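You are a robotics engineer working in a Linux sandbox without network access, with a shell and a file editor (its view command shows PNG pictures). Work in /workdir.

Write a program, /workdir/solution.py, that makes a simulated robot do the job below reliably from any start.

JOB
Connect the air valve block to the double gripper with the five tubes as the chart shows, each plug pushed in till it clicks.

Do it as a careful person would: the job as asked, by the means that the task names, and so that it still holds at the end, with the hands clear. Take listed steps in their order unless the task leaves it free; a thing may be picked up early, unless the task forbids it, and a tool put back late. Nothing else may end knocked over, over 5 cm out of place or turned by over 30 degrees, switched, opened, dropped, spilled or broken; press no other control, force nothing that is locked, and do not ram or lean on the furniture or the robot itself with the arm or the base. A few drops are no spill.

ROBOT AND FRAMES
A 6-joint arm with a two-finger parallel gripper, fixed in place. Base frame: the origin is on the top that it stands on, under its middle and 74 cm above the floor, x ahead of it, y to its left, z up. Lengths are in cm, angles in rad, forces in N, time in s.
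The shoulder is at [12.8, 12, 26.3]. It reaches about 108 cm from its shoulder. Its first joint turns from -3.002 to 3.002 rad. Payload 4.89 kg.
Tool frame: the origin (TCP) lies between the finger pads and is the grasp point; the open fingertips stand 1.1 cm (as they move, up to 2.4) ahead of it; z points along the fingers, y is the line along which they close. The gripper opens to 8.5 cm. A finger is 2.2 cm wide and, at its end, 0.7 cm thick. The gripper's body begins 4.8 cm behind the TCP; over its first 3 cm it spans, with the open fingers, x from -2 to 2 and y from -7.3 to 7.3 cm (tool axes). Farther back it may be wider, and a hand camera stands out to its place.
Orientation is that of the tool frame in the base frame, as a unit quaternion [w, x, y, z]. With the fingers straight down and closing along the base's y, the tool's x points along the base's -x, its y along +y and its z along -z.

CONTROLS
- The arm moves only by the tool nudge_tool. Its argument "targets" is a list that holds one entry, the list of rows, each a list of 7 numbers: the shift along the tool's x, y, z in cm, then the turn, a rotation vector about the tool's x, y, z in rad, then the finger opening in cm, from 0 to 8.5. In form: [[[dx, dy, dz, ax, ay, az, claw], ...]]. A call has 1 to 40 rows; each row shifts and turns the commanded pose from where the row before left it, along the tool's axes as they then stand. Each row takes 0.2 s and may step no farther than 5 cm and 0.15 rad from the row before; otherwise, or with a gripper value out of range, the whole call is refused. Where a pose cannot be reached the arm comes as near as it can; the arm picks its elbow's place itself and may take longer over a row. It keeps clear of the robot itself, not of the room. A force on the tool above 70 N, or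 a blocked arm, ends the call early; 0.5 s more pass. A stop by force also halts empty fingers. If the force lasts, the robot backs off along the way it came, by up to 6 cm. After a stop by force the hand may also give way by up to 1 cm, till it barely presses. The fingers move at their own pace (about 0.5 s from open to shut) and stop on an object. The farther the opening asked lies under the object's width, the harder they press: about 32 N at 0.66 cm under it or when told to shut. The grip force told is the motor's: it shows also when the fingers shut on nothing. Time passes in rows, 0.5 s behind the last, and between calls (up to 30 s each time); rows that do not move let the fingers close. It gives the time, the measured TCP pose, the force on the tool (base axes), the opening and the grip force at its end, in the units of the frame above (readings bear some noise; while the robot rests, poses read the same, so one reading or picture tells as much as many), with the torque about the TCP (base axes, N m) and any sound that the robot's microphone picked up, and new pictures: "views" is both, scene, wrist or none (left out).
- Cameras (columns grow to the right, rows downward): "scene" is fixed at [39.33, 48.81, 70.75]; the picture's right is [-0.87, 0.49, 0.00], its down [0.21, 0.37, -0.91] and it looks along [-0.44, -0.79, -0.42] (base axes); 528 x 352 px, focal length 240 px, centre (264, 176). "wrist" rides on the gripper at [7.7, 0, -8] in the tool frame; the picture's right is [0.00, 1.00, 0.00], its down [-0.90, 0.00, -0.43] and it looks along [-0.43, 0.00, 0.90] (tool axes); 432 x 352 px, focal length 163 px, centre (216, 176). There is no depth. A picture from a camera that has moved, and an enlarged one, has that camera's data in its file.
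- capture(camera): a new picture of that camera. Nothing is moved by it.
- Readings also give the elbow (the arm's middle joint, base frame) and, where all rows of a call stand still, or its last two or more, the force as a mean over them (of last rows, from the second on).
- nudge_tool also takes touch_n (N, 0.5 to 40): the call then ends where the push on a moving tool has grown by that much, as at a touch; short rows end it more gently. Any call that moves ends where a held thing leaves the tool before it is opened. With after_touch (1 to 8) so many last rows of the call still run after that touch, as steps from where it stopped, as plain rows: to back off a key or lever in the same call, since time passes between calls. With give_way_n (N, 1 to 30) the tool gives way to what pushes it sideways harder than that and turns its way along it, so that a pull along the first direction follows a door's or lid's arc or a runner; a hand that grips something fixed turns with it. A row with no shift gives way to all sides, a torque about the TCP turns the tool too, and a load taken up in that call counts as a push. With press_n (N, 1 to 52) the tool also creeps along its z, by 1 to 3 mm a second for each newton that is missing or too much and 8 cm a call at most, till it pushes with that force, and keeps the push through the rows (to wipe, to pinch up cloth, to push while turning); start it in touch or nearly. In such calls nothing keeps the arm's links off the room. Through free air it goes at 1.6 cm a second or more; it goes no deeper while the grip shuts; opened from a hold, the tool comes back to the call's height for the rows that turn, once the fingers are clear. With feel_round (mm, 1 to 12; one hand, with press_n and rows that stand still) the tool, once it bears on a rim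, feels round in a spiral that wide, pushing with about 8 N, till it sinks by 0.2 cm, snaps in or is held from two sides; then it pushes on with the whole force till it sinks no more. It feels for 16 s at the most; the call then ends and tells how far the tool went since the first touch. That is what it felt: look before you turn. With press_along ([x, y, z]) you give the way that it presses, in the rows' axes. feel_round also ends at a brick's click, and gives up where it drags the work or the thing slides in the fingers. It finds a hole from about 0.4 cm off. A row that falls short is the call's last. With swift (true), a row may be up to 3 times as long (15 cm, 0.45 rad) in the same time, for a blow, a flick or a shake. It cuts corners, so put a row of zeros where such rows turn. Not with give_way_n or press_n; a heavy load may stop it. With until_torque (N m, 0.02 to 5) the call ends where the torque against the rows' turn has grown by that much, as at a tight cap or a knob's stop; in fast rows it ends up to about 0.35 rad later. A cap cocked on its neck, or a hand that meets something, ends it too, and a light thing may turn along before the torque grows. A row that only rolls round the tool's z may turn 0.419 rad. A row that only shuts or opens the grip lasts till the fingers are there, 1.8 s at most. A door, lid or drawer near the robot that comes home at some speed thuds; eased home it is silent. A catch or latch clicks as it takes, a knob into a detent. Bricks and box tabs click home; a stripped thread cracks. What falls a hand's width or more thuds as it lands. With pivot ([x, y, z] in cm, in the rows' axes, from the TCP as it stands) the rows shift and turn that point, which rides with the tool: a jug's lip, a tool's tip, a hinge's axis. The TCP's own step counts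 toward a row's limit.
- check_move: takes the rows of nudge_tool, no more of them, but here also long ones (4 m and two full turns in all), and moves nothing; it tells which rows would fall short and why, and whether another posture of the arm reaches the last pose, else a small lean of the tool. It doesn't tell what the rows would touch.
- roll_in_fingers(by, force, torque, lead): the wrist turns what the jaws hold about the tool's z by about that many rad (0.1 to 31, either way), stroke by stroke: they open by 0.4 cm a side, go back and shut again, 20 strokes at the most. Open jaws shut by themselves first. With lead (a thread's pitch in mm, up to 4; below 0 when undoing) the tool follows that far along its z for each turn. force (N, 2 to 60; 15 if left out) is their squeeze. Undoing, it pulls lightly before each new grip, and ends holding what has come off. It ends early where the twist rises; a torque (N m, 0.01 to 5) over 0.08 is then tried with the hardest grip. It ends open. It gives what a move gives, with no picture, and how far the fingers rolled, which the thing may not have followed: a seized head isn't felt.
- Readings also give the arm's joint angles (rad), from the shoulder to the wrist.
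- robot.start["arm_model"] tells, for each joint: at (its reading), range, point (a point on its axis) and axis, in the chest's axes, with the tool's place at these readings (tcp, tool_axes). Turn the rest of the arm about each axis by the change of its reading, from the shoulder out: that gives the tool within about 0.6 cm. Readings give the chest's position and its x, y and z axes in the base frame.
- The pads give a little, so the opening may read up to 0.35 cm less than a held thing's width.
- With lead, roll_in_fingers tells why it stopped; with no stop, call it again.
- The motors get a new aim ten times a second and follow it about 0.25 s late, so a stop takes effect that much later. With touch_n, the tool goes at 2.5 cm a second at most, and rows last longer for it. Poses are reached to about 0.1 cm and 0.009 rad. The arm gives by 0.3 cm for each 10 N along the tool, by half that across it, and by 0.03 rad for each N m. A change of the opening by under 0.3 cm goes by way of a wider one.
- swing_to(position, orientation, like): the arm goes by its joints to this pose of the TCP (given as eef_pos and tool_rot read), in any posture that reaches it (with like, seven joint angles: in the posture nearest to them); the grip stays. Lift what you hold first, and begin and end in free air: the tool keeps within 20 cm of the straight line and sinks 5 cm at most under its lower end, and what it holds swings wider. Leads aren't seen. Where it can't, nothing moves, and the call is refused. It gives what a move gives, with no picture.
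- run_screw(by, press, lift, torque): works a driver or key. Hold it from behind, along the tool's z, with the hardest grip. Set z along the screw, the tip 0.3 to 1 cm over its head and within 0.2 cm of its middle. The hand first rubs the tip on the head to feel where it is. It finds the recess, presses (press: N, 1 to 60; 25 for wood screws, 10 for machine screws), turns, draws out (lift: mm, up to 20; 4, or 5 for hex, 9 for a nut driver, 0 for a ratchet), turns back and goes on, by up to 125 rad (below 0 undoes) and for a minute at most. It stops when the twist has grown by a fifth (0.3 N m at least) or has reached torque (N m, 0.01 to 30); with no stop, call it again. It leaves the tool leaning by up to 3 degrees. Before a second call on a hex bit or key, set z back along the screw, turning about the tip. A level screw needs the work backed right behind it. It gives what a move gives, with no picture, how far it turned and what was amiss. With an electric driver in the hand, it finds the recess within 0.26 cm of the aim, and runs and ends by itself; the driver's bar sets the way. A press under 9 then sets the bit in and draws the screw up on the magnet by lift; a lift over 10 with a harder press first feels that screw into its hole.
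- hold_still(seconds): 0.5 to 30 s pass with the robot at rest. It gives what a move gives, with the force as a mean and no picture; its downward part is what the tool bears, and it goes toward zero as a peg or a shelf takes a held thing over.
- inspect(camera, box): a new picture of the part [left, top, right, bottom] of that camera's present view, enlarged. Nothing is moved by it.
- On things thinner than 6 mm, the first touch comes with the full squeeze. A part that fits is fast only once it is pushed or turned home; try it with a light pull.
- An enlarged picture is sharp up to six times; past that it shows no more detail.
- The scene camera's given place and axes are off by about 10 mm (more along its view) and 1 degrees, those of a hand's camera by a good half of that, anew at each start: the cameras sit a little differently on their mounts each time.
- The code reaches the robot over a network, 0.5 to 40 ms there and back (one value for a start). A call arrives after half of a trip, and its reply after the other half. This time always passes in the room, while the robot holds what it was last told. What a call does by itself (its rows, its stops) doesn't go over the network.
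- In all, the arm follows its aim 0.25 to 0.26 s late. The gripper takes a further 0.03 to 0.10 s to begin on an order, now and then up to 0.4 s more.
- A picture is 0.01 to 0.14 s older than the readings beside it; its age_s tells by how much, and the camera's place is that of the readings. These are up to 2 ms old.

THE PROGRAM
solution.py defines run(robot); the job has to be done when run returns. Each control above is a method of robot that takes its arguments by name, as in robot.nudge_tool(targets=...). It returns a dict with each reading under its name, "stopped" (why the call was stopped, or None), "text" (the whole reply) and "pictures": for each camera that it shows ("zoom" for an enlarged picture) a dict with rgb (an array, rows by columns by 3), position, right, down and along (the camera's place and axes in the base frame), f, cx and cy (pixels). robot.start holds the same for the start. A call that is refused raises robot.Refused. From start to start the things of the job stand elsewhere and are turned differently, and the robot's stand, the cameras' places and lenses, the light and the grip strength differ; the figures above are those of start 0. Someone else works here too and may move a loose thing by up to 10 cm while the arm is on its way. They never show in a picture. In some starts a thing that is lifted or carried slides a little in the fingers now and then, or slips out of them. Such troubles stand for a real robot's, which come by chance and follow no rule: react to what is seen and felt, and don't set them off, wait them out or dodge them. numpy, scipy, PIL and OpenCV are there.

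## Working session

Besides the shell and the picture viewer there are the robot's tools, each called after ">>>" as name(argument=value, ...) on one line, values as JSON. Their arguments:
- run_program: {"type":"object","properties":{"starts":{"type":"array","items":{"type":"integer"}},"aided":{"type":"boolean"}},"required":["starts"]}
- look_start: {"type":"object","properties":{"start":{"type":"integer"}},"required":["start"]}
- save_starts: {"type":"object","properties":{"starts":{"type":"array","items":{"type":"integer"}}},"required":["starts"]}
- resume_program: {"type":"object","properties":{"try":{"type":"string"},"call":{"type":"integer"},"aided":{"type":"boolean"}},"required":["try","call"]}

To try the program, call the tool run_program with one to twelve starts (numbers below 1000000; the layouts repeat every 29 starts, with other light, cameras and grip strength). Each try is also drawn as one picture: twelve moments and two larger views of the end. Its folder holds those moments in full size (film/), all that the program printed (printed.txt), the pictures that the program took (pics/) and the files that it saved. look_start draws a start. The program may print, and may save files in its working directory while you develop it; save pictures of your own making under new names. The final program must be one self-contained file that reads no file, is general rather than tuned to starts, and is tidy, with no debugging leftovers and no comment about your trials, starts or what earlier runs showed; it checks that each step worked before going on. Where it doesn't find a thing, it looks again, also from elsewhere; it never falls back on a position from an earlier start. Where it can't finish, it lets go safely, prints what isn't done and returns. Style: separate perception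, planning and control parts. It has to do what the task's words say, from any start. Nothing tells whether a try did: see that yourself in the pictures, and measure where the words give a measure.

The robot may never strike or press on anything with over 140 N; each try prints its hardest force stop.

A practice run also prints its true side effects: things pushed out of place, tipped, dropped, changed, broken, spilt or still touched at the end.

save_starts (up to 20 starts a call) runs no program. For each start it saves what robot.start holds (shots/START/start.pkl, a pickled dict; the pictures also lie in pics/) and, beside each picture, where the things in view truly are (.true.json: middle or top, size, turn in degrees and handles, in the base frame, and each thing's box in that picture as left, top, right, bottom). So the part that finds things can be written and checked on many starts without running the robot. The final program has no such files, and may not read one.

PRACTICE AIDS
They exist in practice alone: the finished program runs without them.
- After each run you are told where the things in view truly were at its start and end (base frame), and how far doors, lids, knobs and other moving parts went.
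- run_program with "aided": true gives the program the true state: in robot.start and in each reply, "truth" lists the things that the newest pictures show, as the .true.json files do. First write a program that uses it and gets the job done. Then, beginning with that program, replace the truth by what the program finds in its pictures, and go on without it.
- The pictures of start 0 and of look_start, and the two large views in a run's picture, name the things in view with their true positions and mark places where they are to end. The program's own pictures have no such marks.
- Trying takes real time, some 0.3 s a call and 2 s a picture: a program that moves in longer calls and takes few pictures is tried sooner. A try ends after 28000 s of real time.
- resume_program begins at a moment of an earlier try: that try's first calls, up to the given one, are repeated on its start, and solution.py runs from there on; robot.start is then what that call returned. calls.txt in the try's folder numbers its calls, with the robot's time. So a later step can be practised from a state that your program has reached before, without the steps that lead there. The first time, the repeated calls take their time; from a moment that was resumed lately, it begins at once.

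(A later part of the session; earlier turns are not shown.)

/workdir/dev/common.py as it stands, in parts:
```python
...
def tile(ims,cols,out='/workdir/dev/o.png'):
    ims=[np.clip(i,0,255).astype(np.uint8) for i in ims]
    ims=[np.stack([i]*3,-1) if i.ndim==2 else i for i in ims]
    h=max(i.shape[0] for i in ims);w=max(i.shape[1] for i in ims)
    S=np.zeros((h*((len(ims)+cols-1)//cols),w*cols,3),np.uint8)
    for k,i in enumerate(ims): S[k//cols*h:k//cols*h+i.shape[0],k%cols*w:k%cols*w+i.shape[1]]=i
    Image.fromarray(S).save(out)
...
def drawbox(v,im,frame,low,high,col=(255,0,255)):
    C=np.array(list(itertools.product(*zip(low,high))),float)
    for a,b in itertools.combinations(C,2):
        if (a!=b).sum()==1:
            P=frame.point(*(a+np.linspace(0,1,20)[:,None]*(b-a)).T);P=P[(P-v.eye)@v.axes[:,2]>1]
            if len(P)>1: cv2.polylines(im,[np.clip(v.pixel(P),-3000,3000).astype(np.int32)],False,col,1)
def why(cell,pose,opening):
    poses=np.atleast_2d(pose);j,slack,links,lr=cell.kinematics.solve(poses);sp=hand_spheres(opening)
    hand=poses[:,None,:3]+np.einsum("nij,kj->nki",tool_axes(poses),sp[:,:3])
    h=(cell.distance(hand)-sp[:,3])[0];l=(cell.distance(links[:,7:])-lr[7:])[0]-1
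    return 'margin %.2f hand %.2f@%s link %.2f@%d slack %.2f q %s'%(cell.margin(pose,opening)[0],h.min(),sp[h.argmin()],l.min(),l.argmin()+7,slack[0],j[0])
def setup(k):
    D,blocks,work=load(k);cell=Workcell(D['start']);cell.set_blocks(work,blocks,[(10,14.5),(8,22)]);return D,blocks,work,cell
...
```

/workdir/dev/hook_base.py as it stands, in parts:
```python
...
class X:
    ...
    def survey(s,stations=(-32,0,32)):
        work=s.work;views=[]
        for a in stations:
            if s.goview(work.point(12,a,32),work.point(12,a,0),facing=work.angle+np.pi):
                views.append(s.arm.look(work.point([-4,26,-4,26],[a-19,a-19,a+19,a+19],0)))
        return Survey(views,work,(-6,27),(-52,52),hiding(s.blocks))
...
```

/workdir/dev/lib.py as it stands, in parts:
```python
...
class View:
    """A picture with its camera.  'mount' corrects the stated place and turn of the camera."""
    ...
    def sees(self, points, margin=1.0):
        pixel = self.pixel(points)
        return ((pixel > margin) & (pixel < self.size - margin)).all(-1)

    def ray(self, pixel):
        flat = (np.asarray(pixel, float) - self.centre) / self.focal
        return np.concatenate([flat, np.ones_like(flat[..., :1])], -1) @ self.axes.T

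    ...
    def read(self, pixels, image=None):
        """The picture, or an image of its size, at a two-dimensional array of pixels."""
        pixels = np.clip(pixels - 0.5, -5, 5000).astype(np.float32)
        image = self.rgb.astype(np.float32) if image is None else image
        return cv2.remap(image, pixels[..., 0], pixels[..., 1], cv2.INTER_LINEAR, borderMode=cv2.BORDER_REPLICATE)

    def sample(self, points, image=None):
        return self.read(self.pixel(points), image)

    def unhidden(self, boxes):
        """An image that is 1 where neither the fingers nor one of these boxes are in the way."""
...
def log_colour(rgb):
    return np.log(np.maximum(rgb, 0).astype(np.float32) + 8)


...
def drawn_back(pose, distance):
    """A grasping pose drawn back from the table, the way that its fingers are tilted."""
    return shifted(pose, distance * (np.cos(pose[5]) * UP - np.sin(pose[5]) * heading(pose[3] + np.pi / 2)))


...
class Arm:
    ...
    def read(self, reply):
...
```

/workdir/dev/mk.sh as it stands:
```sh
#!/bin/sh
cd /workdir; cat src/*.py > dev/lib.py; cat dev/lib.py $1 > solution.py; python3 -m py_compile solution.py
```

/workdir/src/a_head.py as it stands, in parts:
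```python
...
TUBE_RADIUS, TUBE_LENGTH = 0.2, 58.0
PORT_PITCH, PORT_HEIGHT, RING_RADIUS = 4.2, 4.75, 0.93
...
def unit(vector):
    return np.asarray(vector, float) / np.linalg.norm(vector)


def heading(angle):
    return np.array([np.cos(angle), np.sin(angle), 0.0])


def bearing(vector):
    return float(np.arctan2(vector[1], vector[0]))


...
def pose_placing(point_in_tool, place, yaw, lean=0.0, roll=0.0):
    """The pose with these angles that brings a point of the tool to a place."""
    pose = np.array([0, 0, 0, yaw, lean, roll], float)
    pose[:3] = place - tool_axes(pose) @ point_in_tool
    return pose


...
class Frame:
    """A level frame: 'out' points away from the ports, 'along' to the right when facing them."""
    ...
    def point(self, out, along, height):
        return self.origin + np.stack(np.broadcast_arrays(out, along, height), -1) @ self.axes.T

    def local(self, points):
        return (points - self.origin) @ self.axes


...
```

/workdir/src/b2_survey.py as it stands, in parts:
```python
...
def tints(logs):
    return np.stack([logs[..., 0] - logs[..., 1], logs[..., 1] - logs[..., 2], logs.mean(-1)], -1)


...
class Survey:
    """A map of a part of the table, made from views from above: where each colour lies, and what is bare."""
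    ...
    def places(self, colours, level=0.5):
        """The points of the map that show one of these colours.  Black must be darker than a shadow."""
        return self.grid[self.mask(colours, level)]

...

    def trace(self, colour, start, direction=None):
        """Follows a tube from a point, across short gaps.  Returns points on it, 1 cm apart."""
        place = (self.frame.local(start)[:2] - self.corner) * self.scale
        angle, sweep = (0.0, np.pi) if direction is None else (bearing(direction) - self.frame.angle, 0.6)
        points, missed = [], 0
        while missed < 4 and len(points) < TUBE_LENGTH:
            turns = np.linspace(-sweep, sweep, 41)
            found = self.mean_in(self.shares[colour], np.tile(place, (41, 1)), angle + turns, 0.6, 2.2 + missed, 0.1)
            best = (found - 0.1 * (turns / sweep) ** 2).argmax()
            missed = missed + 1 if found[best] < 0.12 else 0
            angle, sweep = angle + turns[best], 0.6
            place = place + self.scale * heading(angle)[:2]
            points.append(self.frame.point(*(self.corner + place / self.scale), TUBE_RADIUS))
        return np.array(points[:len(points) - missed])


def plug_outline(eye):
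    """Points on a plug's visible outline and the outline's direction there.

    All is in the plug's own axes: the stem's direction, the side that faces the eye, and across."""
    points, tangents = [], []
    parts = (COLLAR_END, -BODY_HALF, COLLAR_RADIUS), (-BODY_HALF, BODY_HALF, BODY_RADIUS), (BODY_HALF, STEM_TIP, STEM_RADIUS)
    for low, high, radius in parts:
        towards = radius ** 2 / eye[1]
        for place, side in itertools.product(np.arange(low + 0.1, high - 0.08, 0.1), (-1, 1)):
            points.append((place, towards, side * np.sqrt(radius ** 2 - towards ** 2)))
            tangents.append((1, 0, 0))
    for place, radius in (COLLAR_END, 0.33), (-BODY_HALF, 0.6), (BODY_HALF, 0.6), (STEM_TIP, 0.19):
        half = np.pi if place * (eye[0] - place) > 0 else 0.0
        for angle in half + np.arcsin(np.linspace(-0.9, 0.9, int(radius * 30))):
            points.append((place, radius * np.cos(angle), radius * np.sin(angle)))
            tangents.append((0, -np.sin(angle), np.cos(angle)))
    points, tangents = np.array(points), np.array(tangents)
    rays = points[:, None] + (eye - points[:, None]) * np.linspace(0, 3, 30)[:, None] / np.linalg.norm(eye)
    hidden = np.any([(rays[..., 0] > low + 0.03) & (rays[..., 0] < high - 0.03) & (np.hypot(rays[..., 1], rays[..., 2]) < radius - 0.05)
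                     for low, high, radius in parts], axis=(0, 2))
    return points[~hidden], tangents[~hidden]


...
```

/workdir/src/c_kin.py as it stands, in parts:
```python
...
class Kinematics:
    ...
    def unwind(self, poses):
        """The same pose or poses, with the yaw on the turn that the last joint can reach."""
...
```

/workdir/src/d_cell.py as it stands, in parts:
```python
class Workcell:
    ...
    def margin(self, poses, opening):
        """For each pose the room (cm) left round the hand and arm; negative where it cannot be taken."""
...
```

```bash
cd /workdir && cat > dev/t18.py <<'E'
from common import *
for k in (5,0,13):
    D,blocks,work,cell=setup(k)
    print(k,work.local(cell.kinematics.base),work.angle)
    for out in (0.5,1.5,3,5):
      for al in (-28,-20,-8,-3,0,3,8,20,28,32):
        best=[]
        for skew,flip,lean,roll in itertools.product((0,.5,-.5,.9,-.9),(0,np.pi),(0,.3,-.3),(0,.12,-.12)):
            pose=cell.kinematics.unwind(pose_placing(np.array([0,0,2.42]),work.point(out,al,.1+1.1*abs(np.sin(lean))),work.angle+np.pi/2+skew+flip,lean,roll))
            best.append((cell.margin([pose,drawn_back(pose,3)],1.4).min(),skew,flip,lean,roll))
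        b0=max(b for b in best if b[1]==0 and b[3]==0 and b[4]==0);b1=max(b for b in best if abs(b[1])<.6);b2=max(best)
        print(out,al,np.array(b0),np.array(b1),np.array(b2))
    pose=cell.kinematics.unwind(pose_placing(np.array([0,0,2.42]),work.point(2,0,.1),work.angle+np.pi/2))
    print(why(cell,pose,2));pose[3]+=np.pi;print(why(cell,cell.kinematics.unwind(pose),2))
    break
E
python3 dev/t18.py
```

```text
5 [-18.58  43.98  26.31] 0.00020127050022833437
0.5 -28 [-0.68  0.    3.14  0.    0.  ] [ 0.31  0.5   0.   -0.3   0.12] [ 0.37  0.9   0.   -0.3  -0.12]
0.5 -20 [-3.44  0.    3.14  0.    0.  ] [-2.05  0.5   3.14  0.3  -0.12] [-1.23  0.9   0.   -0.3   0.12]
0.5 -8 [-3.46  0.    3.14  0.    0.  ] [-2.07  0.5   0.   -0.3   0.12] [-1.14 -0.9   3.14 -0.3  -0.12]
0.5 -3 [-1.28  0.    3.14  0.    0.  ] [-0.32 -0.5   3.14  0.   -0.12] [-0.32 -0.5   3.14  0.   -0.12]
0.5 0 [-0.57  0.    3.14  0.    0.  ] [-0.01 -0.5   3.14  0.   -0.12] [-0.01 -0.5   3.14  0.   -0.12]
0.5 3 [-0.7   0.    3.14  0.    0.  ] [ 0.2   0.5   0.   -0.3   0.12] [ 0.2   0.9   0.   -0.3   0.12]
0.5 8 [-3.43  0.    3.14  0.    0.  ] [-2.03  0.5   3.14  0.3  -0.12] [-1.09  0.9   0.   -0.3   0.12]
0.5 20 [-3.47  0.    3.14  0.    0.  ] [-2.07  0.5   3.14  0.3  -0.12] [-1.25  0.9   0.   -0.3   0.12]
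0.5 28 [-10.     0.     3.14   0.     0.  ] [ 0.31 -0.5   3.14 -0.3  -0.12] [ 0.31 -0.5   3.14 -0.3  -0.12]
0.5 32 [-10.     0.     3.14   0.     0.  ] [ 1.08  0.5   3.14  0.3  -0.12] [ 2.84 -0.9   3.14 -0.3  -0.12]
1.5 -28 [-0.12  0.    3.14  0.    0.  ] [ 0.33  0.5   0.   -0.3   0.12] [ 0.66  0.9   0.   -0.3   0.12]
1.5 -20 [-2.66  0.    3.14  0.    0.  ] [-1.47  0.5   3.14  0.3  -0.12] [-0.23  0.9   0.   -0.3   0.12]
1.5 -8 [-2.63  0.    3.14  0.    0.  ] [-1.49  0.5   3.14  0.3  -0.12] [-0.25  0.9   0.   -0.3   0.12]
1.5 -3 [-0.65  0.    3.14  0.    0.  ] [-0.31 -0.5   3.14  0.   -0.12] [-0.26  0.9   0.   -0.3   0.12]
1.5 0 [-0.57  0.    3.14  0.    0.  ] [ 0.01 -0.5   3.14  0.   -0.12] [ 0.1  -0.9   3.14  0.   -0.12]
1.5 3 [-0.62  0.    3.14  0.    0.  ] [ 0.23  0.5   3.14  0.3  -0.12] [ 0.25  0.9   0.   -0.3   0.12]
1.5 8 [-2.43  0.    3.14  0.    0.  ] [-1.46  0.5   0.   -0.3   0.12] [-0.21  0.9   0.   -0.3   0.12]
1.5 20 [-2.63  0.    3.14  0.    0.  ] [-1.49  0.5   3.14  0.3  -0.12] [-0.25  0.9   0.   -0.3   0.12]
1.5 28 [-10.     0.     3.14   0.     0.  ] [ 0.32 -0.5   3.14 -0.3  -0.12] [ 0.65 -0.9   3.14 -0.3  -0.12]
1.5 32 [-10.     0.     3.14   0.     0.  ] [ 1.95 -0.5   3.14 -0.3  -0.12] [ 3.14 -0.9   3.14 -0.3  -0.12]
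3 -28 [0.58 0.   3.14 0.   0.  ] [ 1.55  0.    3.14  0.3  -0.12] [ 1.64  0.9   0.   -0.3   0.12]
3 -20 [-1.8   0.    3.14  0.    0.  ] [-0.21  0.5   3.14  0.3  -0.12] [ 1.19  0.9   0.   -0.3   0.12]
3 -8 [-1.82  0.    3.14  0.    0.  ] [-0.22  0.5   3.14  0.3  -0.12] [ 1.22 -0.9   3.14 -0.3  -0.12]
3 -3 [-0.48  0.    3.14  0.    0.  ] [ 0.88 -0.5   3.14  0.   -0.12] [ 1.16  0.9   0.   -0.3   0.12]
3 0 [-0.57  0.    3.14  0.    0.  ] [ 0.6   0.    3.14  0.3  -0.12] [ 1.16  0.9   0.   -0.3   0.12]
3 3 [-0.57  0.    3.14  0.    0.  ] [ 1.44  0.    3.14  0.3  -0.12] [ 1.44  0.    3.14  0.3  -0.12]
3 8 [-1.79  0.    3.14  0.    0.  ] [-0.2   0.5   3.14  0.3  -0.12] [ 0.83  0.9   0.   -0.3   0.  ]
3 20 [-1.83  0.    3.14  0.    0.  ] [-0.22  0.5   3.14  0.3  -0.12] [ 0.71  0.9   0.   -0.3   0.12]
3 28 [-10.     0.     3.14   0.     0.  ] [ 1.38 -0.5   3.14 -0.3  -0.12] [ 1.59 -0.9   3.14 -0.3  -0.12]
3 32 [-10.     0.     3.14   0.     0.  ] [ 4.32 -0.5   3.14 -0.3  -0.12] [ 4.32 -0.5   3.14 -0.3  -0.12]
5 -28 [0.96 0.   3.14 0.   0.  ] [ 3.36  0.5   3.14  0.3  -0.12] [ 3.51  0.9   0.   -0.3   0.12]
5 -20 [-0.69  0.    3.14  0.    0.  ] [ 1.63  0.5   3.14  0.3  -0.12] [ 3.17  0.9   0.   -0.3   0.12]
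5 -8 [-0.71  0.    3.14  0.    0.  ] [ 1.61  0.5   3.14  0.3  -0.12] [ 3.15  0.9   0.   -0.3   0.12]
5 -3 [-0.38  0.    3.14  0.    0.  ] [ 1.6   0.5   3.14  0.3  -0.12] [ 3.14  0.9   0.   -0.3   0.12]
5 0 [-0.57  0.    3.14  0.    0.  ] [ 1.75  0.5   3.14  0.3  -0.12] [ 2.51  0.9   0.   -0.3   0.  ]
5 3 [-0.56  0.    3.14  0.    0.  ] [ 2.41  0.    0.   -0.3   0.12] [ 2.41  0.    0.   -0.3   0.12]
5 8 [-0.68  0.    3.14  0.    0.  ] [ 1.19  0.5   3.14  0.3  -0.12] [ 1.48  0.9   0.   -0.3  -0.12]
5 20 [-0.71  0.    3.14  0.    0.  ] [ 1.33  0.5   3.14  0.3  -0.12] [ 1.53  0.9   0.   -0.3  -0.12]
5 28 [0.96 0.   3.14 0.   0.  ] [ 3.26  0.    3.14 -0.3  -0.12] [ 3.36 -0.9   3.14 -0.3   0.12]
5 32 [-10.     0.     3.14   0.     0.  ] [ 5.09 -0.5   3.14 -0.3  -0.12] [ 5.09 -0.5   3.14 -0.3  -0.12]
margin -0.57 hand 1.34@[0.73 1.37 2.03 0.37] link -0.57@19 slack 0.07 q [-1.41  0.53  2.21  2.75  1.57 -2.98]
margin -0.57 hand 1.34@[-0.73 -1.37  2.03  0.37] link -0.57@19 slack 0.65 q [-1.41  0.53  2.21  2.75  1.57  0.16]
```

```bash
cd /workdir && cat > dev/t19.py <<'E'
from common import *
ims=[]
for k in (16,17):
    D,blocks,work,cell=setup(k)
    for p in D['cal'][:2]+D['top'][1:2]:
        v=View(p,D['mount']);im=v.rgb.copy()
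        ims.append(im)
tile(ims,3);print(ims[0].shape)
E
python3 dev/t19.py
```

```text
(352, 432, 3)
```

```bash
cd /workdir && cat > dev/t19.py <<'E'
from common import *
ims=[]
for k in (16,17,3):
    D,blocks,work,cell=setup(k)
    for p in D['search'][:2]+D['chart'][:1]:
        v=View(p,D['mount']);im=v.rgb.copy()
        if k==3:
            for b in cell.boxes[1:7]: drawbox(v,im,*b)
        ims.append(im)
tile(ims,3);print(ims[0].shape)
print(cell.kinematics.hand,cell.kinematics.wrist,cell.kinematics.sides)
E
python3 dev/t19.py
```

```text
(352, 432, 3)
24.210702000112313 10.004401600704002 (np.float64(13.804498208719364), np.float64(0.6972641115622399), np.float64(13.40134614421504))
```

View /workdir/dev/o.png

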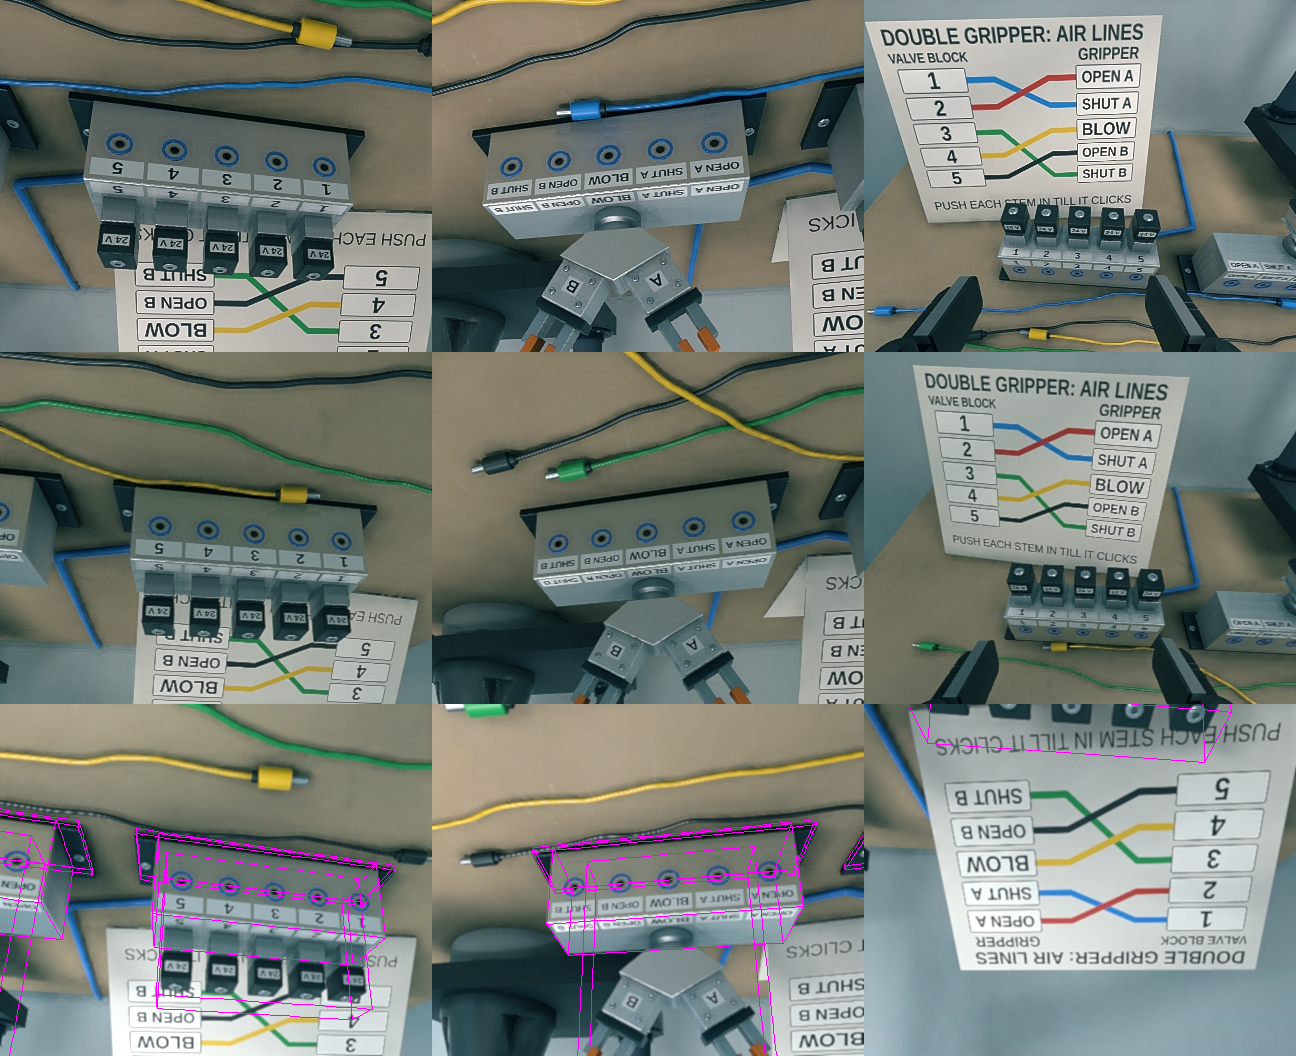

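```bash
cd /workdir && cat > dev/t20.py <<'E'
from common import *
for k in range(20):
    D,blocks,work,cell=setup(k);c=work.point(11,0,0)-cell.kinematics.base
    print(k,work.origin[:2],round(work.angle,2),'r %.0f b %.2f'%(np.hypot(*c[:2]),bearing(c)),'base',work.local(cell.kinematics.base)[:2],'eef',D['start']['eef_pos'],'f',round(D['start']['pictures']['wrist']['f']))
E
python3 dev/t20.py
```

```text
0 [ 29.47 -44.  ] 0.0 r 56 b -0.90 base [-23.59  44.01] eef [48.9, -9.05, 40.5] f 163
1 [ 24.54 -48.97] 0.0 r 57 b -1.03 base [-18.53  48.99] eef [19.66, -57.02, 39.49] f 163
2 [ 24.49 -48.99] 0.0 r 57 b -1.03 base [-18.58  49.02] eef [50.44, -27.19, 42.1] f 163
3 [ 24.54 -38.97] -0.0 r 49 b -0.92 base [-18.54  38.97] eef [11.83, -53.19, 34.82] f 163
4 [ 29.42 -44.01] 0.0 r 56 b -0.91 base [-23.49  44.04] eef [53.04, -22.7, 35.74] f 163
5 [ 24.57 -43.95] 0.0 r 53 b -0.98 base [-18.58  43.98] eef [-4.73, -55.71, 36.22] f 163
6 [ 29.55 -49.  ] 0.0 r 60 b -0.96 base [-23.5   49.02] eef [35.77, -25.83, 37.27] f 163
7 [ 24.57 -48.99] 0.0 r 57 b -1.03 base [-18.56  49.01] eef [49.16, -25.36, 37.55] f 163
8 [ 29.47 -43.98] 0.0 r 56 b -0.90 base [-23.51  44.03] eef [24.57, -55.25, 43.3] f 163
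9 [ 29.54 -43.99] -0.0 r 56 b -0.91 base [-23.57  43.98] eef [29.12, -33.51, 34.36] f 163
10 [ 29.49 -48.95] 0.0 r 60 b -0.96 base [-23.5  49. ] eef [58.37, -15.79, 43.21] f 163
11 [ 24.48 -48.96] 0.0 r 57 b -1.03 base [-18.42  49.  ] eef [-4.72, -55.79, 43.54] f 163
12 [ 24.54 -38.98] -0.0 r 49 b -0.92 base [-18.58  38.97] eef [45.66, -15.42, 36.84] f 163
13 [ 44.93 -17.32] 0.79 r 48 b -0.20 base [-15.2   39.82] eef [45.32, 16.0, 35.96] f 163
14 [ 29.54 -33.98] -0.0 r 48 b -0.78 base [-23.56  33.98] eef [6.54, -55.69, 38.02] f 163
15 [ 29.48 -43.95] -0.0 r 56 b -0.90 base [-23.6   43.95] eef [53.47, -16.73, 34.12] f 163
16 [ 29.58 -44.02] 0.0 r 56 b -0.90 base [-23.59  44.03] eef [34.22, -46.31, 42.27] f 163
17 [ 29.54 -44.  ] 0.0 r 56 b -0.90 base [-23.55  43.99] eef [3.48, -46.9, 34.59] f 163
18 [ 24.43 -48.98] -0.0 r 57 b -1.03 base [-18.61  48.97] eef [44.3, -44.1, 39.38] f 163
19 [ 29.58 -39.  ] -0.0 r 52 b -0.85 base [-23.62  39.  ] eef [40.38, -27.54, 38.96] f 163
```

```bash
cd /workdir && python3 - <<'E'
import re
s=open('src/b2_survey.py').read()
a=s.index("    def trace(self");b=s.index("def plug_outline")
s=s[:a]+'''    def tube(self, colour):
        """Points about 1 cm apart on the tube of a colour, and the tube's bearing at each."""
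        share = cv2.GaussianBlur(self.shares[colour], None, 0.15 * self.scale)
        slope = np.gradient(share, axis=0) + 1j * np.gradient(share, axis=1)
        grain, strength = (ndimage.gaussian_filter(image, 0.8 * self.scale) for image in (slope ** 2, np.abs(slope) ** 2))
        crest = share > np.maximum(0.85 * ndimage.maximum_filter(share, self.scale // 2 * 2 + 1), 0.5 if colour == "black" else 0.25)
        thin = cv2.GaussianBlur(share, None, 0.5 * self.scale) < 0.45
        cells = np.argwhere(crest & thin & (np.abs(grain) > 0.7 * strength))
        _, group, counts = np.unique(cells // self.scale, axis=0, return_inverse=True, return_counts=True)
        middles = np.column_stack([np.bincount(group.ravel(), index) / counts for index in cells.T])[counts >= self.scale]
        bearings = np.angle(grain[tuple(np.round(middles).astype(int).T)]) / 2 + np.pi / 2 + self.frame.angle
        return self.frame.point(*(self.corner + middles / self.scale).T, TUBE_RADIUS), bearings


'''+s[b:]
open('src/b2_survey.py','w').write(s)
E
cat > src/b3_read.py <<'E'


def frame_from_tubes(survey, base):
    """A guess of where the blocks stand: the tubes lie side by side in front of them.  None if none are seen."""
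    tubes = [survey.tube(colour) for colour in ("red", "green", "yellow")]
    if min(len(points) for points, _ in tubes) < 8:
        return None
    points, bearings = (np.concatenate(part) for part in zip(*tubes))
    fellows = np.linalg.norm(points[:, None] - points, axis=2) < 25
    kept = fellows[fellows.sum(1).argmax()]
    for _ in range(3):
        frame = Frame(points[kept].mean(0) * [1, 1, 0], np.angle(np.exp(2j * bearings[kept]).sum()) / 2 + np.pi / 2)
        out, along, _ = frame.local(points).T
        kept = (np.abs(out) < 16) & (np.abs(along) < 45)
    if kept.sum() < 40:
        return None
    centre = frame.point(0, np.percentile(along[kept], (3, 97)).mean(), 0)
    angle = bearing(frame.out * np.sign(frame.out @ (centre - base)))
    return Frame(centre - 11 * heading(angle), angle)


def coil_contrast(views, block):
    """How clearly a dark coil stands over each port, as on the valve block."""
    contrasts = []
    for view in views:
        points = block.point(-2.4, PORT_PITCH * np.arange(-2, 2.1, 0.5), np.linspace(12, 14, 9)[:, None])
        bright = np.percentile(log_colour(view.sample(points)).mean(2), 30, axis=0)
        if view.sees(points).all():
            contrasts.append(np.median(bright[1::2]) - np.median(bright[::2]))
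    return max(contrasts, default=0.0)


def read_chart(view, work):
    """The colours of the chart's lines from top to bottom, at their left and at their right ends; None if unclear."""
    scale = 12
    grid = work.point(-28, np.arange(-60, 60, 1 / scale), np.arange(32, 2, -1 / scale)[:, None])
    rgb = view.sample(grid)
    paper = cv2.medianBlur(cv2.dilate(rgb, np.ones((scale, scale))).astype(np.uint8), 4 * scale + 1)
    contrast = tints(log_colour(rgb)) - tints(log_colour(paper))
    redder, yellower, brighter = np.moveaxis(contrast, -1, 0)
    shown = view.sees(grid) & (view.sample(grid, view.unhidden([])) > 0.99)
    masks = {"red": (redder > 0.55) & (yellower < 0.3), "green": (redder < -0.4) & (yellower > 0.12),
             "blue": (redder < -0.4) & (yellower < -0.2), "yellow": (redder > -0.1) & (yellower > 0.5)}
    masks = {colour: ndimage.binary_opening(mask & shown, iterations=2) for colour, mask in masks.items()}
    together = np.min([ndimage.uniform_filter(mask.astype(np.float32), 12 * scale) for mask in masks.values()], axis=0)
    if together.max() < 0.01:
        return None
    middle, ends = np.argwhere(together > 0.9 * together.max()).mean(0), []
    for mask in masks.values():
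        cells = np.argwhere(mask)
        cells = cells[(np.abs(cells - middle) < 9 * scale).all(1)]
        left, right = np.percentile(cells[:, 1], (18, 82))
        ends.append([np.median(cells[cells[:, 1] <= left], axis=0), np.median(cells[cells[:, 1] >= right], axis=0)])
    dark = ndimage.uniform_filter(-brighter, scale // 3)
    columns = [order_with_black(dict(zip(masks, places)), dark) for places in zip(*ends)]
    return None if None in columns else columns


def order_with_black(places, dark):
    """Puts four coloured line ends in order, with black in the row that they leave free; None if unclear."""
    order = sorted(places, key=lambda colour: places[colour][0])
    cells = np.array([places[colour] for colour in order])
    for gap in range(5):
        rows = np.delete(np.arange(5), gap)
        step, first = np.polyfit(rows, cells, 1)
        even = np.abs(first[0] + rows * step[0] - cells[:, 0]).max() < 0.18 * step[0]
        spots = first + np.outer(gap + np.linspace(-0.2, 0.2, 9), step)
        if even and ndimage.map_coordinates(dark, spots.T, order=1).max() > 0.8:
            return order[:gap] + ["black"] + order[gap:]
    return None
E
sh dev/mk.sh; cat > dev/t21.py <<'E'
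from common import *
for k in range(20):
    D,blocks,work,cell=setup(k);t=time.time()
    V=[View(p,D['mount']) for p in D['search']+D['chart']]
    S=Survey([View(p) for p in D['scene']],cell.stand,(0,90),(-100,40),[],scale=5)
    f=frame_from_tubes(S,cell.kinematics.base)
    print(k,[round(float(coil_contrast(V[:2],b)),2) for b in blocks],[''.join(c[0] if c!='black' else 'k' for c in col) for col in read_chart(V[2],work) or []],f and (work.local(f.origin)[:2],round(f.angle-work.angle,2)),round(time.time()-t,1))
E
python3 dev/t21.py
```

```text
0 [1.35, -0.04] ['brgyk', 'rbykg'] None 1.4
1 [0.65, 0.14] [] None 2.0
2 [0.91, 0.12] [] (array([-2.86, -0.69]), 0.01) 2.1
3 [0.56, 0.03] [] (array([ 2.06, -7.54]), -0.0) 2.0
4 [0.67, 0.08] ['kbrgy', 'krbyg'] None 1.4
5 [0.64, 0.07] [] None 1.7
6 [0.84, 0.18] [] None 1.6
7 [0.57, -0.01] [] None 1.5
8 [1.02, 0.08] [] None 1.5
9 [1.25, -0.03] ['kbrgy', 'krbyg'] None 1.1
10 [0.64, 0.03] [] None 1.0
11 [1.24, 0.04] [] None 2.4
12 [0.6, 0.15] [] None 1.5
13 [0.69, 0.02] [] None 2.1
14 [1.34, -0.17] ['brgyk', 'krbyg'] None 2.2
15 [0.58, 0.09] ['kbrgy', 'krbyg'] None 1.3
16 [1.42, -0.06] [] None 1.4
17 [0.78, 0.05] [] None 2.4
18 [1.25, -0.03] [] (array([ 0.28, -9.83]), -0.05) 2.2
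19 [1.17, -0.01] ['kbrgy', 'krbyg'] None 2.4
```

```bash
cd /workdir && cat > dev/t22.py <<'E'
from common import *
ims=[]
for k in range(20):
    D,blocks,work,cell=setup(k);view=View(D['chart'][0],D['mount']);scale=8
    grid = work.point(-28, np.arange(-42, 8, 1 / scale), np.arange(32, 2, -1 / scale)[:, None])
    ims.append(view.sample(grid))
tile(ims,4)
E
python3 dev/t22.py
```

```text
(no output)
```

View /workdir/dev/o.png

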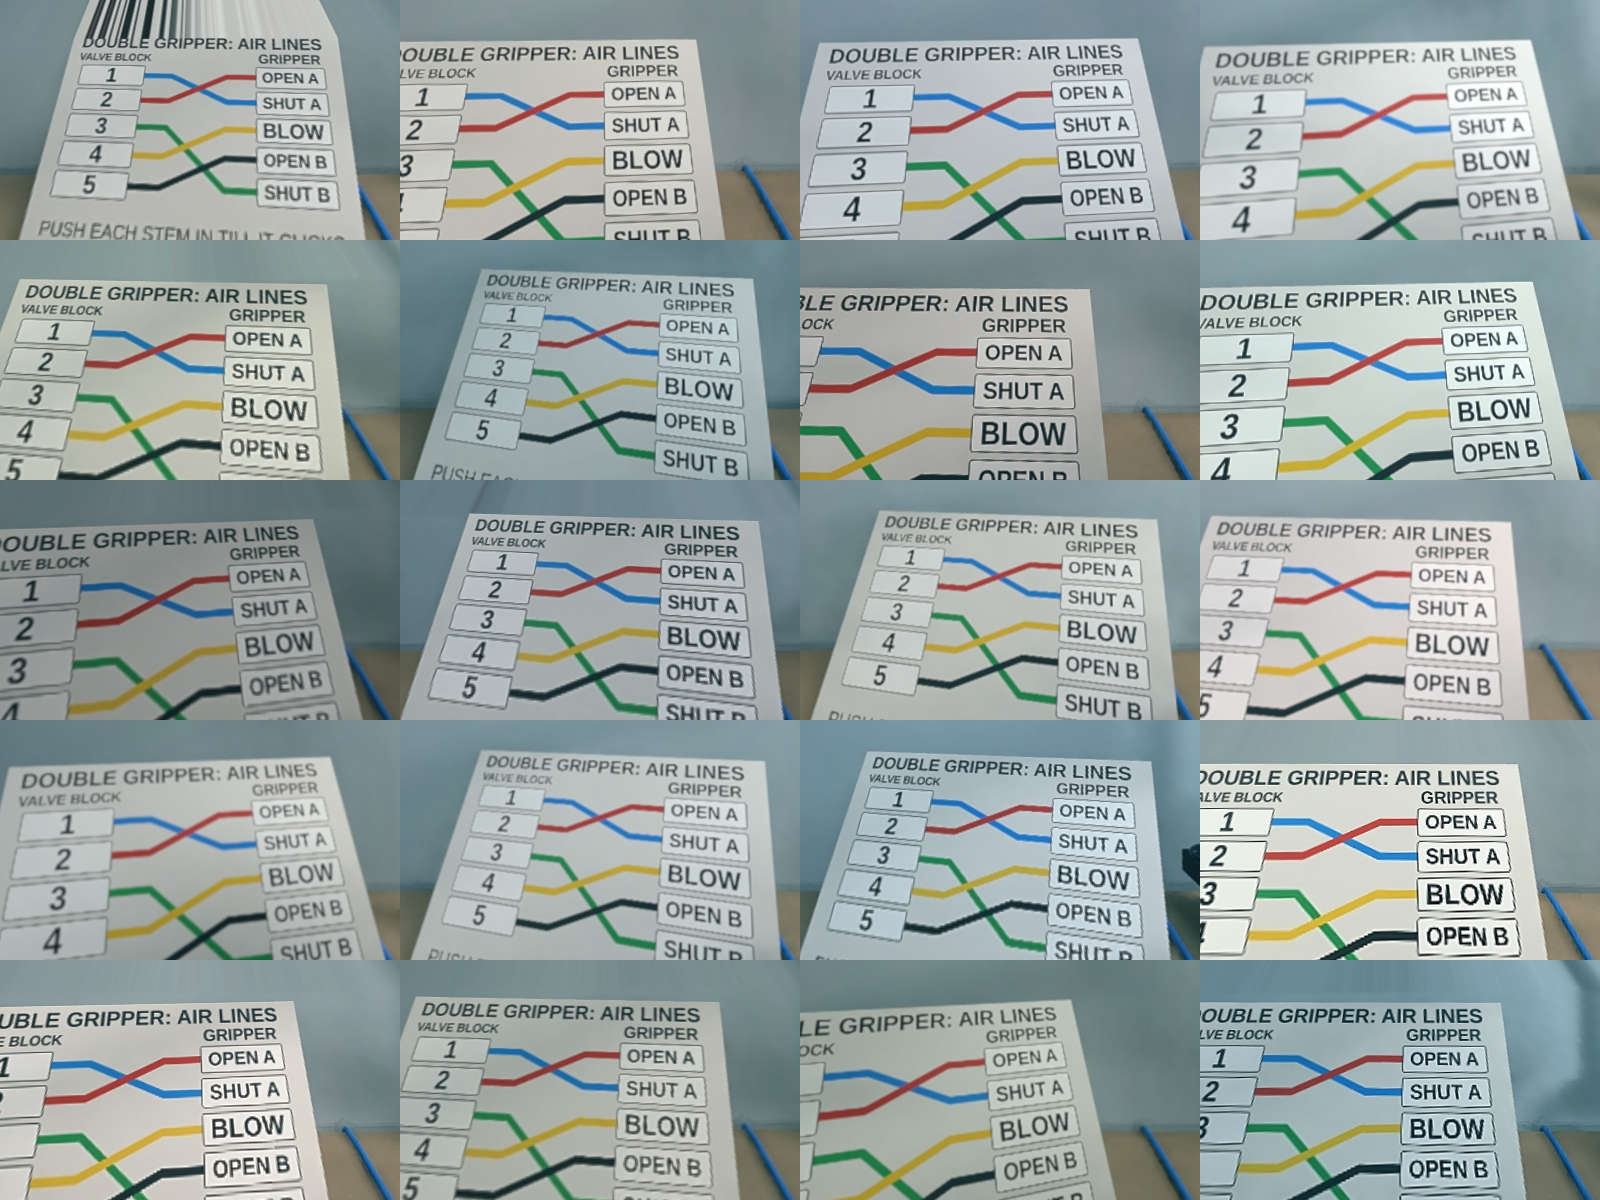

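```bash
cd /workdir && python3 - <<'E'
s=open('src/b3_read.py').read()
s=s.replace('''    grid = work.point(-28, np.arange(-60, 60, 1 / scale), np.arange(32, 2, -1 / scale)[:, None])
''','''    slope = np.arange(36, 0, -1 / scale)[:, None]
    grid = work.point(-15 - 0.35 * slope, np.arange(-60, 60, 1 / scale), 0.94 * slope)
''')
open('src/b3_read.py','w').write(s)
E
sh dev/mk.sh; cat > dev/t22.py <<'E'
from common import *
ims=[]
for k in range(20):
    D,blocks,work,cell=setup(k);view=View(D['chart'][0],D['mount']);scale=7
    slope = np.arange(36, 0, -1 / scale)[:, None]
    ims.append(view.sample(work.point(-15 - 0.35 * slope, np.arange(-42, 4, 1 / scale), 0.94 * slope)))
    print(k,[''.join(c[0] if c!='black' else 'k' for c in col) for col in read_chart(view,work) or []],end='; ')
    # triangulate by feature matching with the search view
    v2=View(D['search'][0],D['mount']);sift=cv2.SIFT_create()
    a,da=sift.detectAndCompute(view.rgb,None);b,db=sift.detectAndCompute(v2.rgb,None);P=[]
    for m,n in cv2.BFMatcher().knnMatch(da,db,k=2):
        if m.distance<.8*n.distance:
            r1=unit(view.ray(a[m.queryIdx].pt));r2=unit(v2.ray(b[m.trainIdx].pt))
            t=np.linalg.lstsq(np.c_[r1,-r2],v2.eye-view.eye,rcond=None)[0];X=view.eye+t[0]*r1
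            if np.linalg.norm(X-v2.eye-t[1]*r2)<.25: P.append(work.local(X))
    P=np.array(P).reshape(-1,3);P=P[(P[:,0]<-8)&(P[:,0]>-40)&(P[:,2]>1.5)]
    print(len(P),P[np.argsort(P[:,2])][[0,len(P)//2,-1]].ravel() if len(P) else '')
tile(ims,5)
E
python3 dev/t22.py
```

```text
0 ['brgyk', 'rbykg']; 32 [-29.09  -7.59   6.18 -31.68 -10.1   10.36 -33.62  -6.68  13.64]
1 ['brgyk', 'rbykg']; 65 [-18.59 -40.88   2.07 -23.47  -6.92  11.35 -24.74 -13.69  14.86]
2 ['brgyk', 'rbykg']; 55 [-16.01 -33.8    3.43 -22.83  -4.43  11.37 -24.61  -7.65  14.96]
3 ['brgyk', 'rbykg']; 64 [-14.36 -34.19   2.48 -21.12 -23.34  12.22 -21.22 -33.02  14.46]
4 ['brgyk', 'rbykg']; 30 [-21.37 -36.52   7.52 -22.77 -18.51  13.42 -22.37  -5.62  15.01]
5 ['brgyk', 'rbykg']; 67 [-20.27  -1.79   3.54 -24.63  -3.19  10.75 -26.87  -3.09  15.09]
6 []; 55 [-12.18 -35.35   3.32 -16.19 -13.56  11.27 -19.4  -10.64  17.01]
7 ['kbrgy', 'rbykg']; 56 [-20.09   5.5    3.44 -20.11  -8.51  11.42 -10.11  -8.68  17.01]
8 ['kbrgy', 'rbykg']; 40 [-12.74 -33.53   2.96 -17.56 -33.98  11.47 -23.9  -10.33  14.8 ]
9 ['brgyk', 'rbykg']; 29 [-25.17 -18.62   9.59 -24.3   -5.37  13.06 -24.93  -3.12  14.52]
10 ['brgyk', 'rbykg']; 57 [-27.75 -32.49   6.95 -28.44 -26.18  10.91 -25.75  -1.93  15.15]
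11 ['brgyk', 'rbykg']; 69 [-19.88 -35.3    2.68 -22.16 -13.36  11.21 -23.43  -6.31  15.03]
12 ['brgyk', 'rbykg']; 92 [-20.3    0.88   2.93 -24.4   -3.74  11.04 -26.    -7.21  14.72]
13 ['brgyk', 'rbykg']; 80 [-17.11  -2.01   3.15 -23.78 -10.74  11.1  -25.    -1.45  16.82]
14 ['brgyk', 'rbykg']; 32 [-21.52  -7.26   7.31 -25.    -6.52  12.84 -24.89  -2.3   14.88]
15 ['kbrgy', 'rbykg']; 30 [-18.18 -12.69   7.34 -21.57  -6.39  13.   -22.61  -5.92  14.62]
16 ['kbrgy', 'rbykg']; 36 [-13.83 -36.7    3.12 -22.54 -13.18  13.26 -23.99  -9.79  14.86]
17 ['brgyk', 'rbykg']; 30 [-22.2  -19.48  10.16 -22.97  -6.58  13.28 -23.93  -8.68  14.73]
18 ['brgyk', 'rbykg']; 65 [-18.36  -7.55   3.66 -22.   -12.06  11.61 -24.2  -10.22  14.42]
19 ['kbrgy', 'rbykg']; 19 [-18.89 -13.64   7.2  -20.94 -10.96  11.25 -16.18 -10.33  16.3 ]
```

View /workdir/dev/o.png

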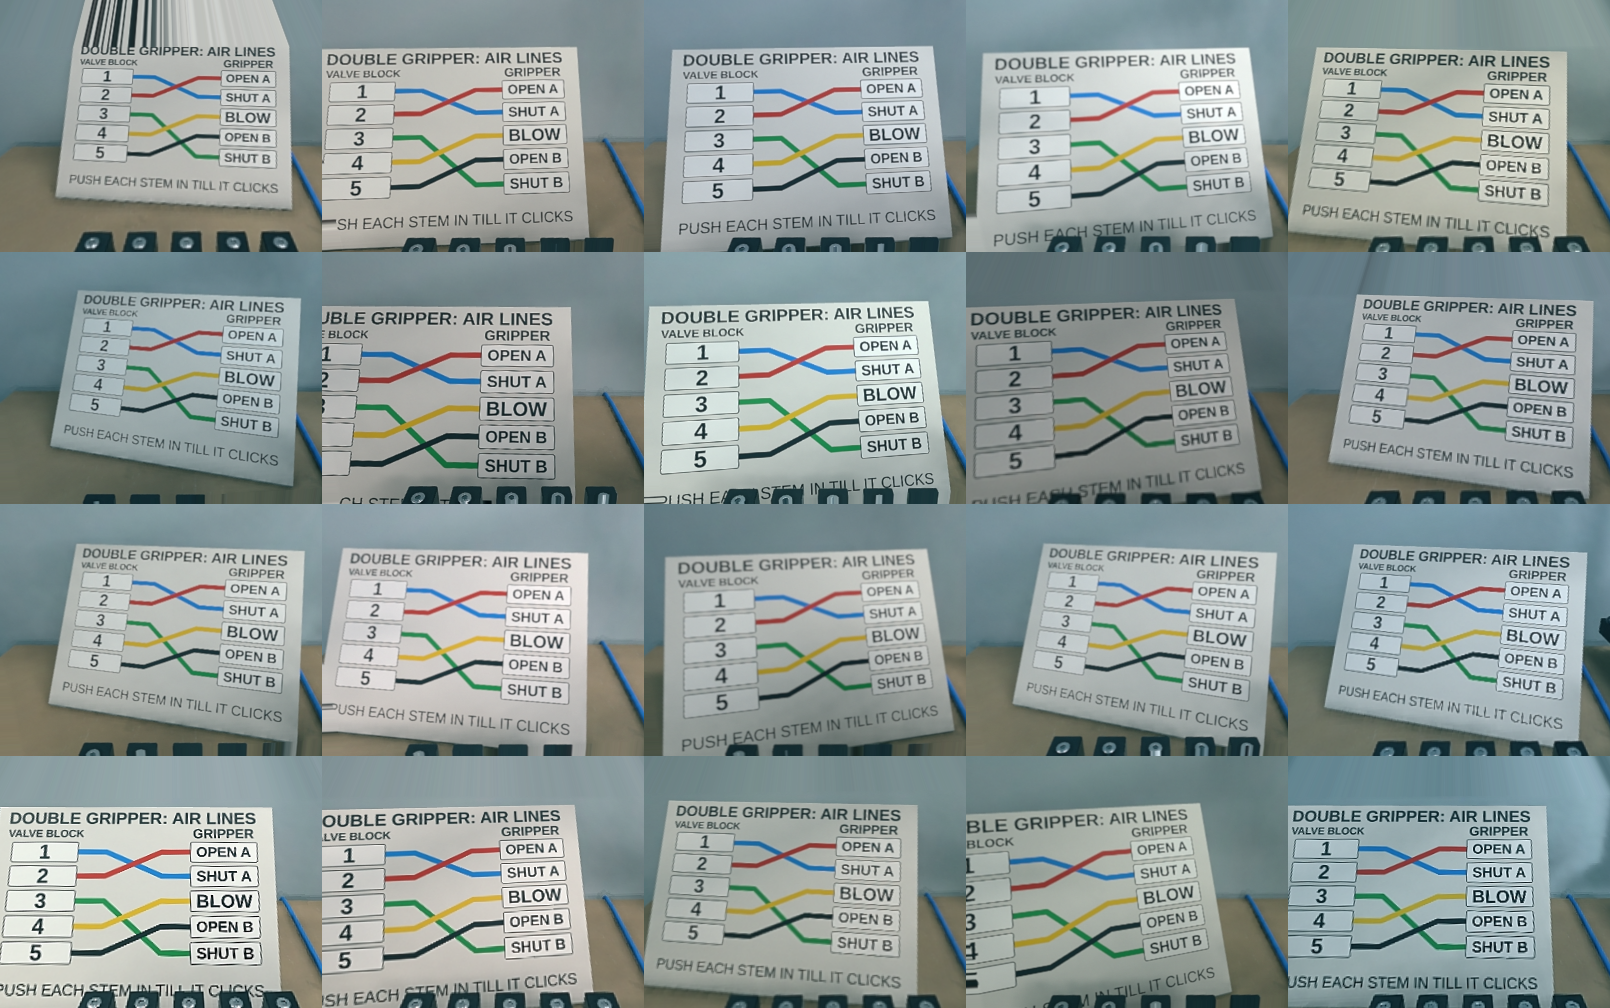

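```bash
cd /workdir && python3 - <<'E'
s=open('src/b3_read.py').read()
a=s.index("def read_chart")
s=s[:a]+'''def read_chart(view, work):
    """The colours of the chart's lines from top to bottom, at their left and at their right ends; None if unclear."""
    scale = 12
    slope = np.arange(36, 0, -1 / scale)[:, None]
    grid = work.point(-15 - 0.35 * slope, np.arange(-60, 60, 1 / scale), 0.94 * slope)
    rgb = view.sample(grid)
    paper = cv2.medianBlur(cv2.dilate(rgb, np.ones((scale, scale))).astype(np.uint8), 4 * scale + 1)
    redder, yellower, brighter = np.moveaxis(tints(log_colour(rgb)) - tints(log_colour(paper)), -1, 0)
    shown = view.sees(grid) & (view.sample(grid, view.unhidden([])) > 0.99)
    masks = {"red": (redder > 0.55) & (yellower < 0.3), "green": (redder < -0.4) & (yellower > 0.12),
             "blue": (redder < -0.4) & (yellower < -0.2), "yellow": (redder > -0.1) & (yellower > 0.5)}
    masks = {colour: ndimage.binary_opening(mask & shown, iterations=2) for colour, mask in masks.items()}
    together = np.min([ndimage.uniform_filter(mask.astype(np.float32), 14 * scale) for mask in masks.values()], axis=0)
    if together.max() < 0.005:
        return None
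    middle, ends = np.argwhere(together > 0.9 * together.max()).mean(0), []
    for mask in masks.values():
        cells = np.argwhere(mask)
        cells = cells[(np.abs(cells - middle) < np.array([12, 9]) * scale).all(1)]
        left, right = np.percentile(cells[:, 1], (22, 78))
        ends.append([np.median(cells[cells[:, 1] <= left], axis=0), np.median(cells[cells[:, 1] >= right], axis=0)])
    stroke = ndimage.grey_opening(-brighter, (scale // 4, scale))
    columns = [order_with_black(dict(zip(masks, places)), stroke) for places in zip(*ends)]
    return None if None in columns else columns


def order_with_black(places, stroke):
    """Puts four coloured line ends in order, with black in the free row that shows a dark stroke; None if unclear."""
    order = sorted(places, key=lambda colour: places[colour][0])
    cells, darkness = np.array([places[colour] for colour in order]), np.zeros(5)
    for gap in range(5):
        rows = np.delete(np.arange(5), gap)
        step, first = np.polyfit(rows, cells, 1)
        if np.abs(first[0] + rows * step[0] - cells[:, 0]).max() < 0.15 * step[0]:
            spots = first + np.outer(gap + np.linspace(-0.3, 0.3, 13), step)
            darkness[gap] = ndimage.map_coordinates(stroke, spots.T, order=1).max()
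    gap = darkness.argmax()
    return order[:gap] + ["black"] + order[gap:] if darkness[gap] > np.sort(darkness)[-2] + 0.4 else None
'''
open('src/b3_read.py','w').write(s)
E
sh dev/mk.sh; sed -i 's/^    gap = darkness.argmax()/    gap = darkness.argmax();print(darkness,end="")/' dev/lib.py; cat > dev/t22.py <<'E'
from common import *
for k in range(20):
    D,blocks,work,cell=setup(k);view=View(D['chart'][0],D['mount'])
    print(k,[''.join(c[0] if c!='black' else 'k' for c in col) for col in read_chart(view,work) or []])
E
python3 dev/t22.py; sh dev/mk.sh
```

```text
[0.11 0.   0.   0.   1.42][0.   0.   0.   1.31 0.  ]0 ['brgyk', 'rbykg']
[0.13 0.   0.   0.   1.38][0.   0.   0.   1.36 0.  ]1 ['brgyk', 'rbykg']
[0.35 0.   0.   0.   1.4 ][0.   0.   0.   1.34 0.  ]2 ['brgyk', 'rbykg']
[0.2  0.   0.   0.   1.37][0.   0.   0.   1.28 0.  ]3 ['brgyk', 'rbykg']
[0.35 0.   0.   0.   1.47][0.   0.   0.   1.43 0.  ]4 ['brgyk', 'rbykg']
[0.06 0.   0.   0.   1.37][0.  0.  0.  1.4 0. ]5 ['brgyk', 'rbykg']
[0.5  0.   0.   0.   1.45][0.   0.   0.   1.46 0.  ]6 ['brgyk', 'rbykg']
[0.27 0.   0.   0.   1.43][0.   0.   0.   1.37 0.  ]7 ['brgyk', 'rbykg']
[0.32 0.   0.   0.   1.49][0.   0.   0.   1.45 0.  ]8 ['brgyk', 'rbykg']
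[0.23 0.   0.   0.   1.34][0.   0.   0.   1.44 0.  ]9 ['brgyk', 'rbykg']
[0.03 0.   0.   0.   1.33][0.   0.   0.   1.37 0.  ]10 ['brgyk', 'rbykg']
[0.18 0.   0.   0.   1.4 ][0.   0.   0.   1.39 0.  ]11 ['brgyk', 'rbykg']
[0.25 0.   0.   0.   1.43][0.   0.   0.   1.37 0.  ]12 ['brgyk', 'rbykg']
[0.22 0.   0.   0.   1.25][0.  0.  0.  1.3 0. ]13 ['brgyk', 'rbykg']
[0.22 0.   0.   0.   1.39][0.   0.   0.   1.45 0.  ]14 ['brgyk', 'rbykg']
[0.26 0.   0.   0.   1.48][0.   0.   0.   1.52 0.  ]15 ['brgyk', 'rbykg']
[0.53 0.   0.   0.   1.49][0.  0.  0.  1.4 0. ]16 ['brgyk', 'rbykg']
[0.19 0.   0.   0.   1.4 ][0.   0.   0.   1.47 0.  ]17 ['brgyk', 'rbykg']
[0.34 0.   0.   0.   1.43][0.   0.   0.   1.34 0.  ]18 ['brgyk', 'rbykg']
[0.35 0.   0.   0.   1.46][0.   0.   0.   1.49 0.  ]19 ['brgyk', 'rbykg']
```

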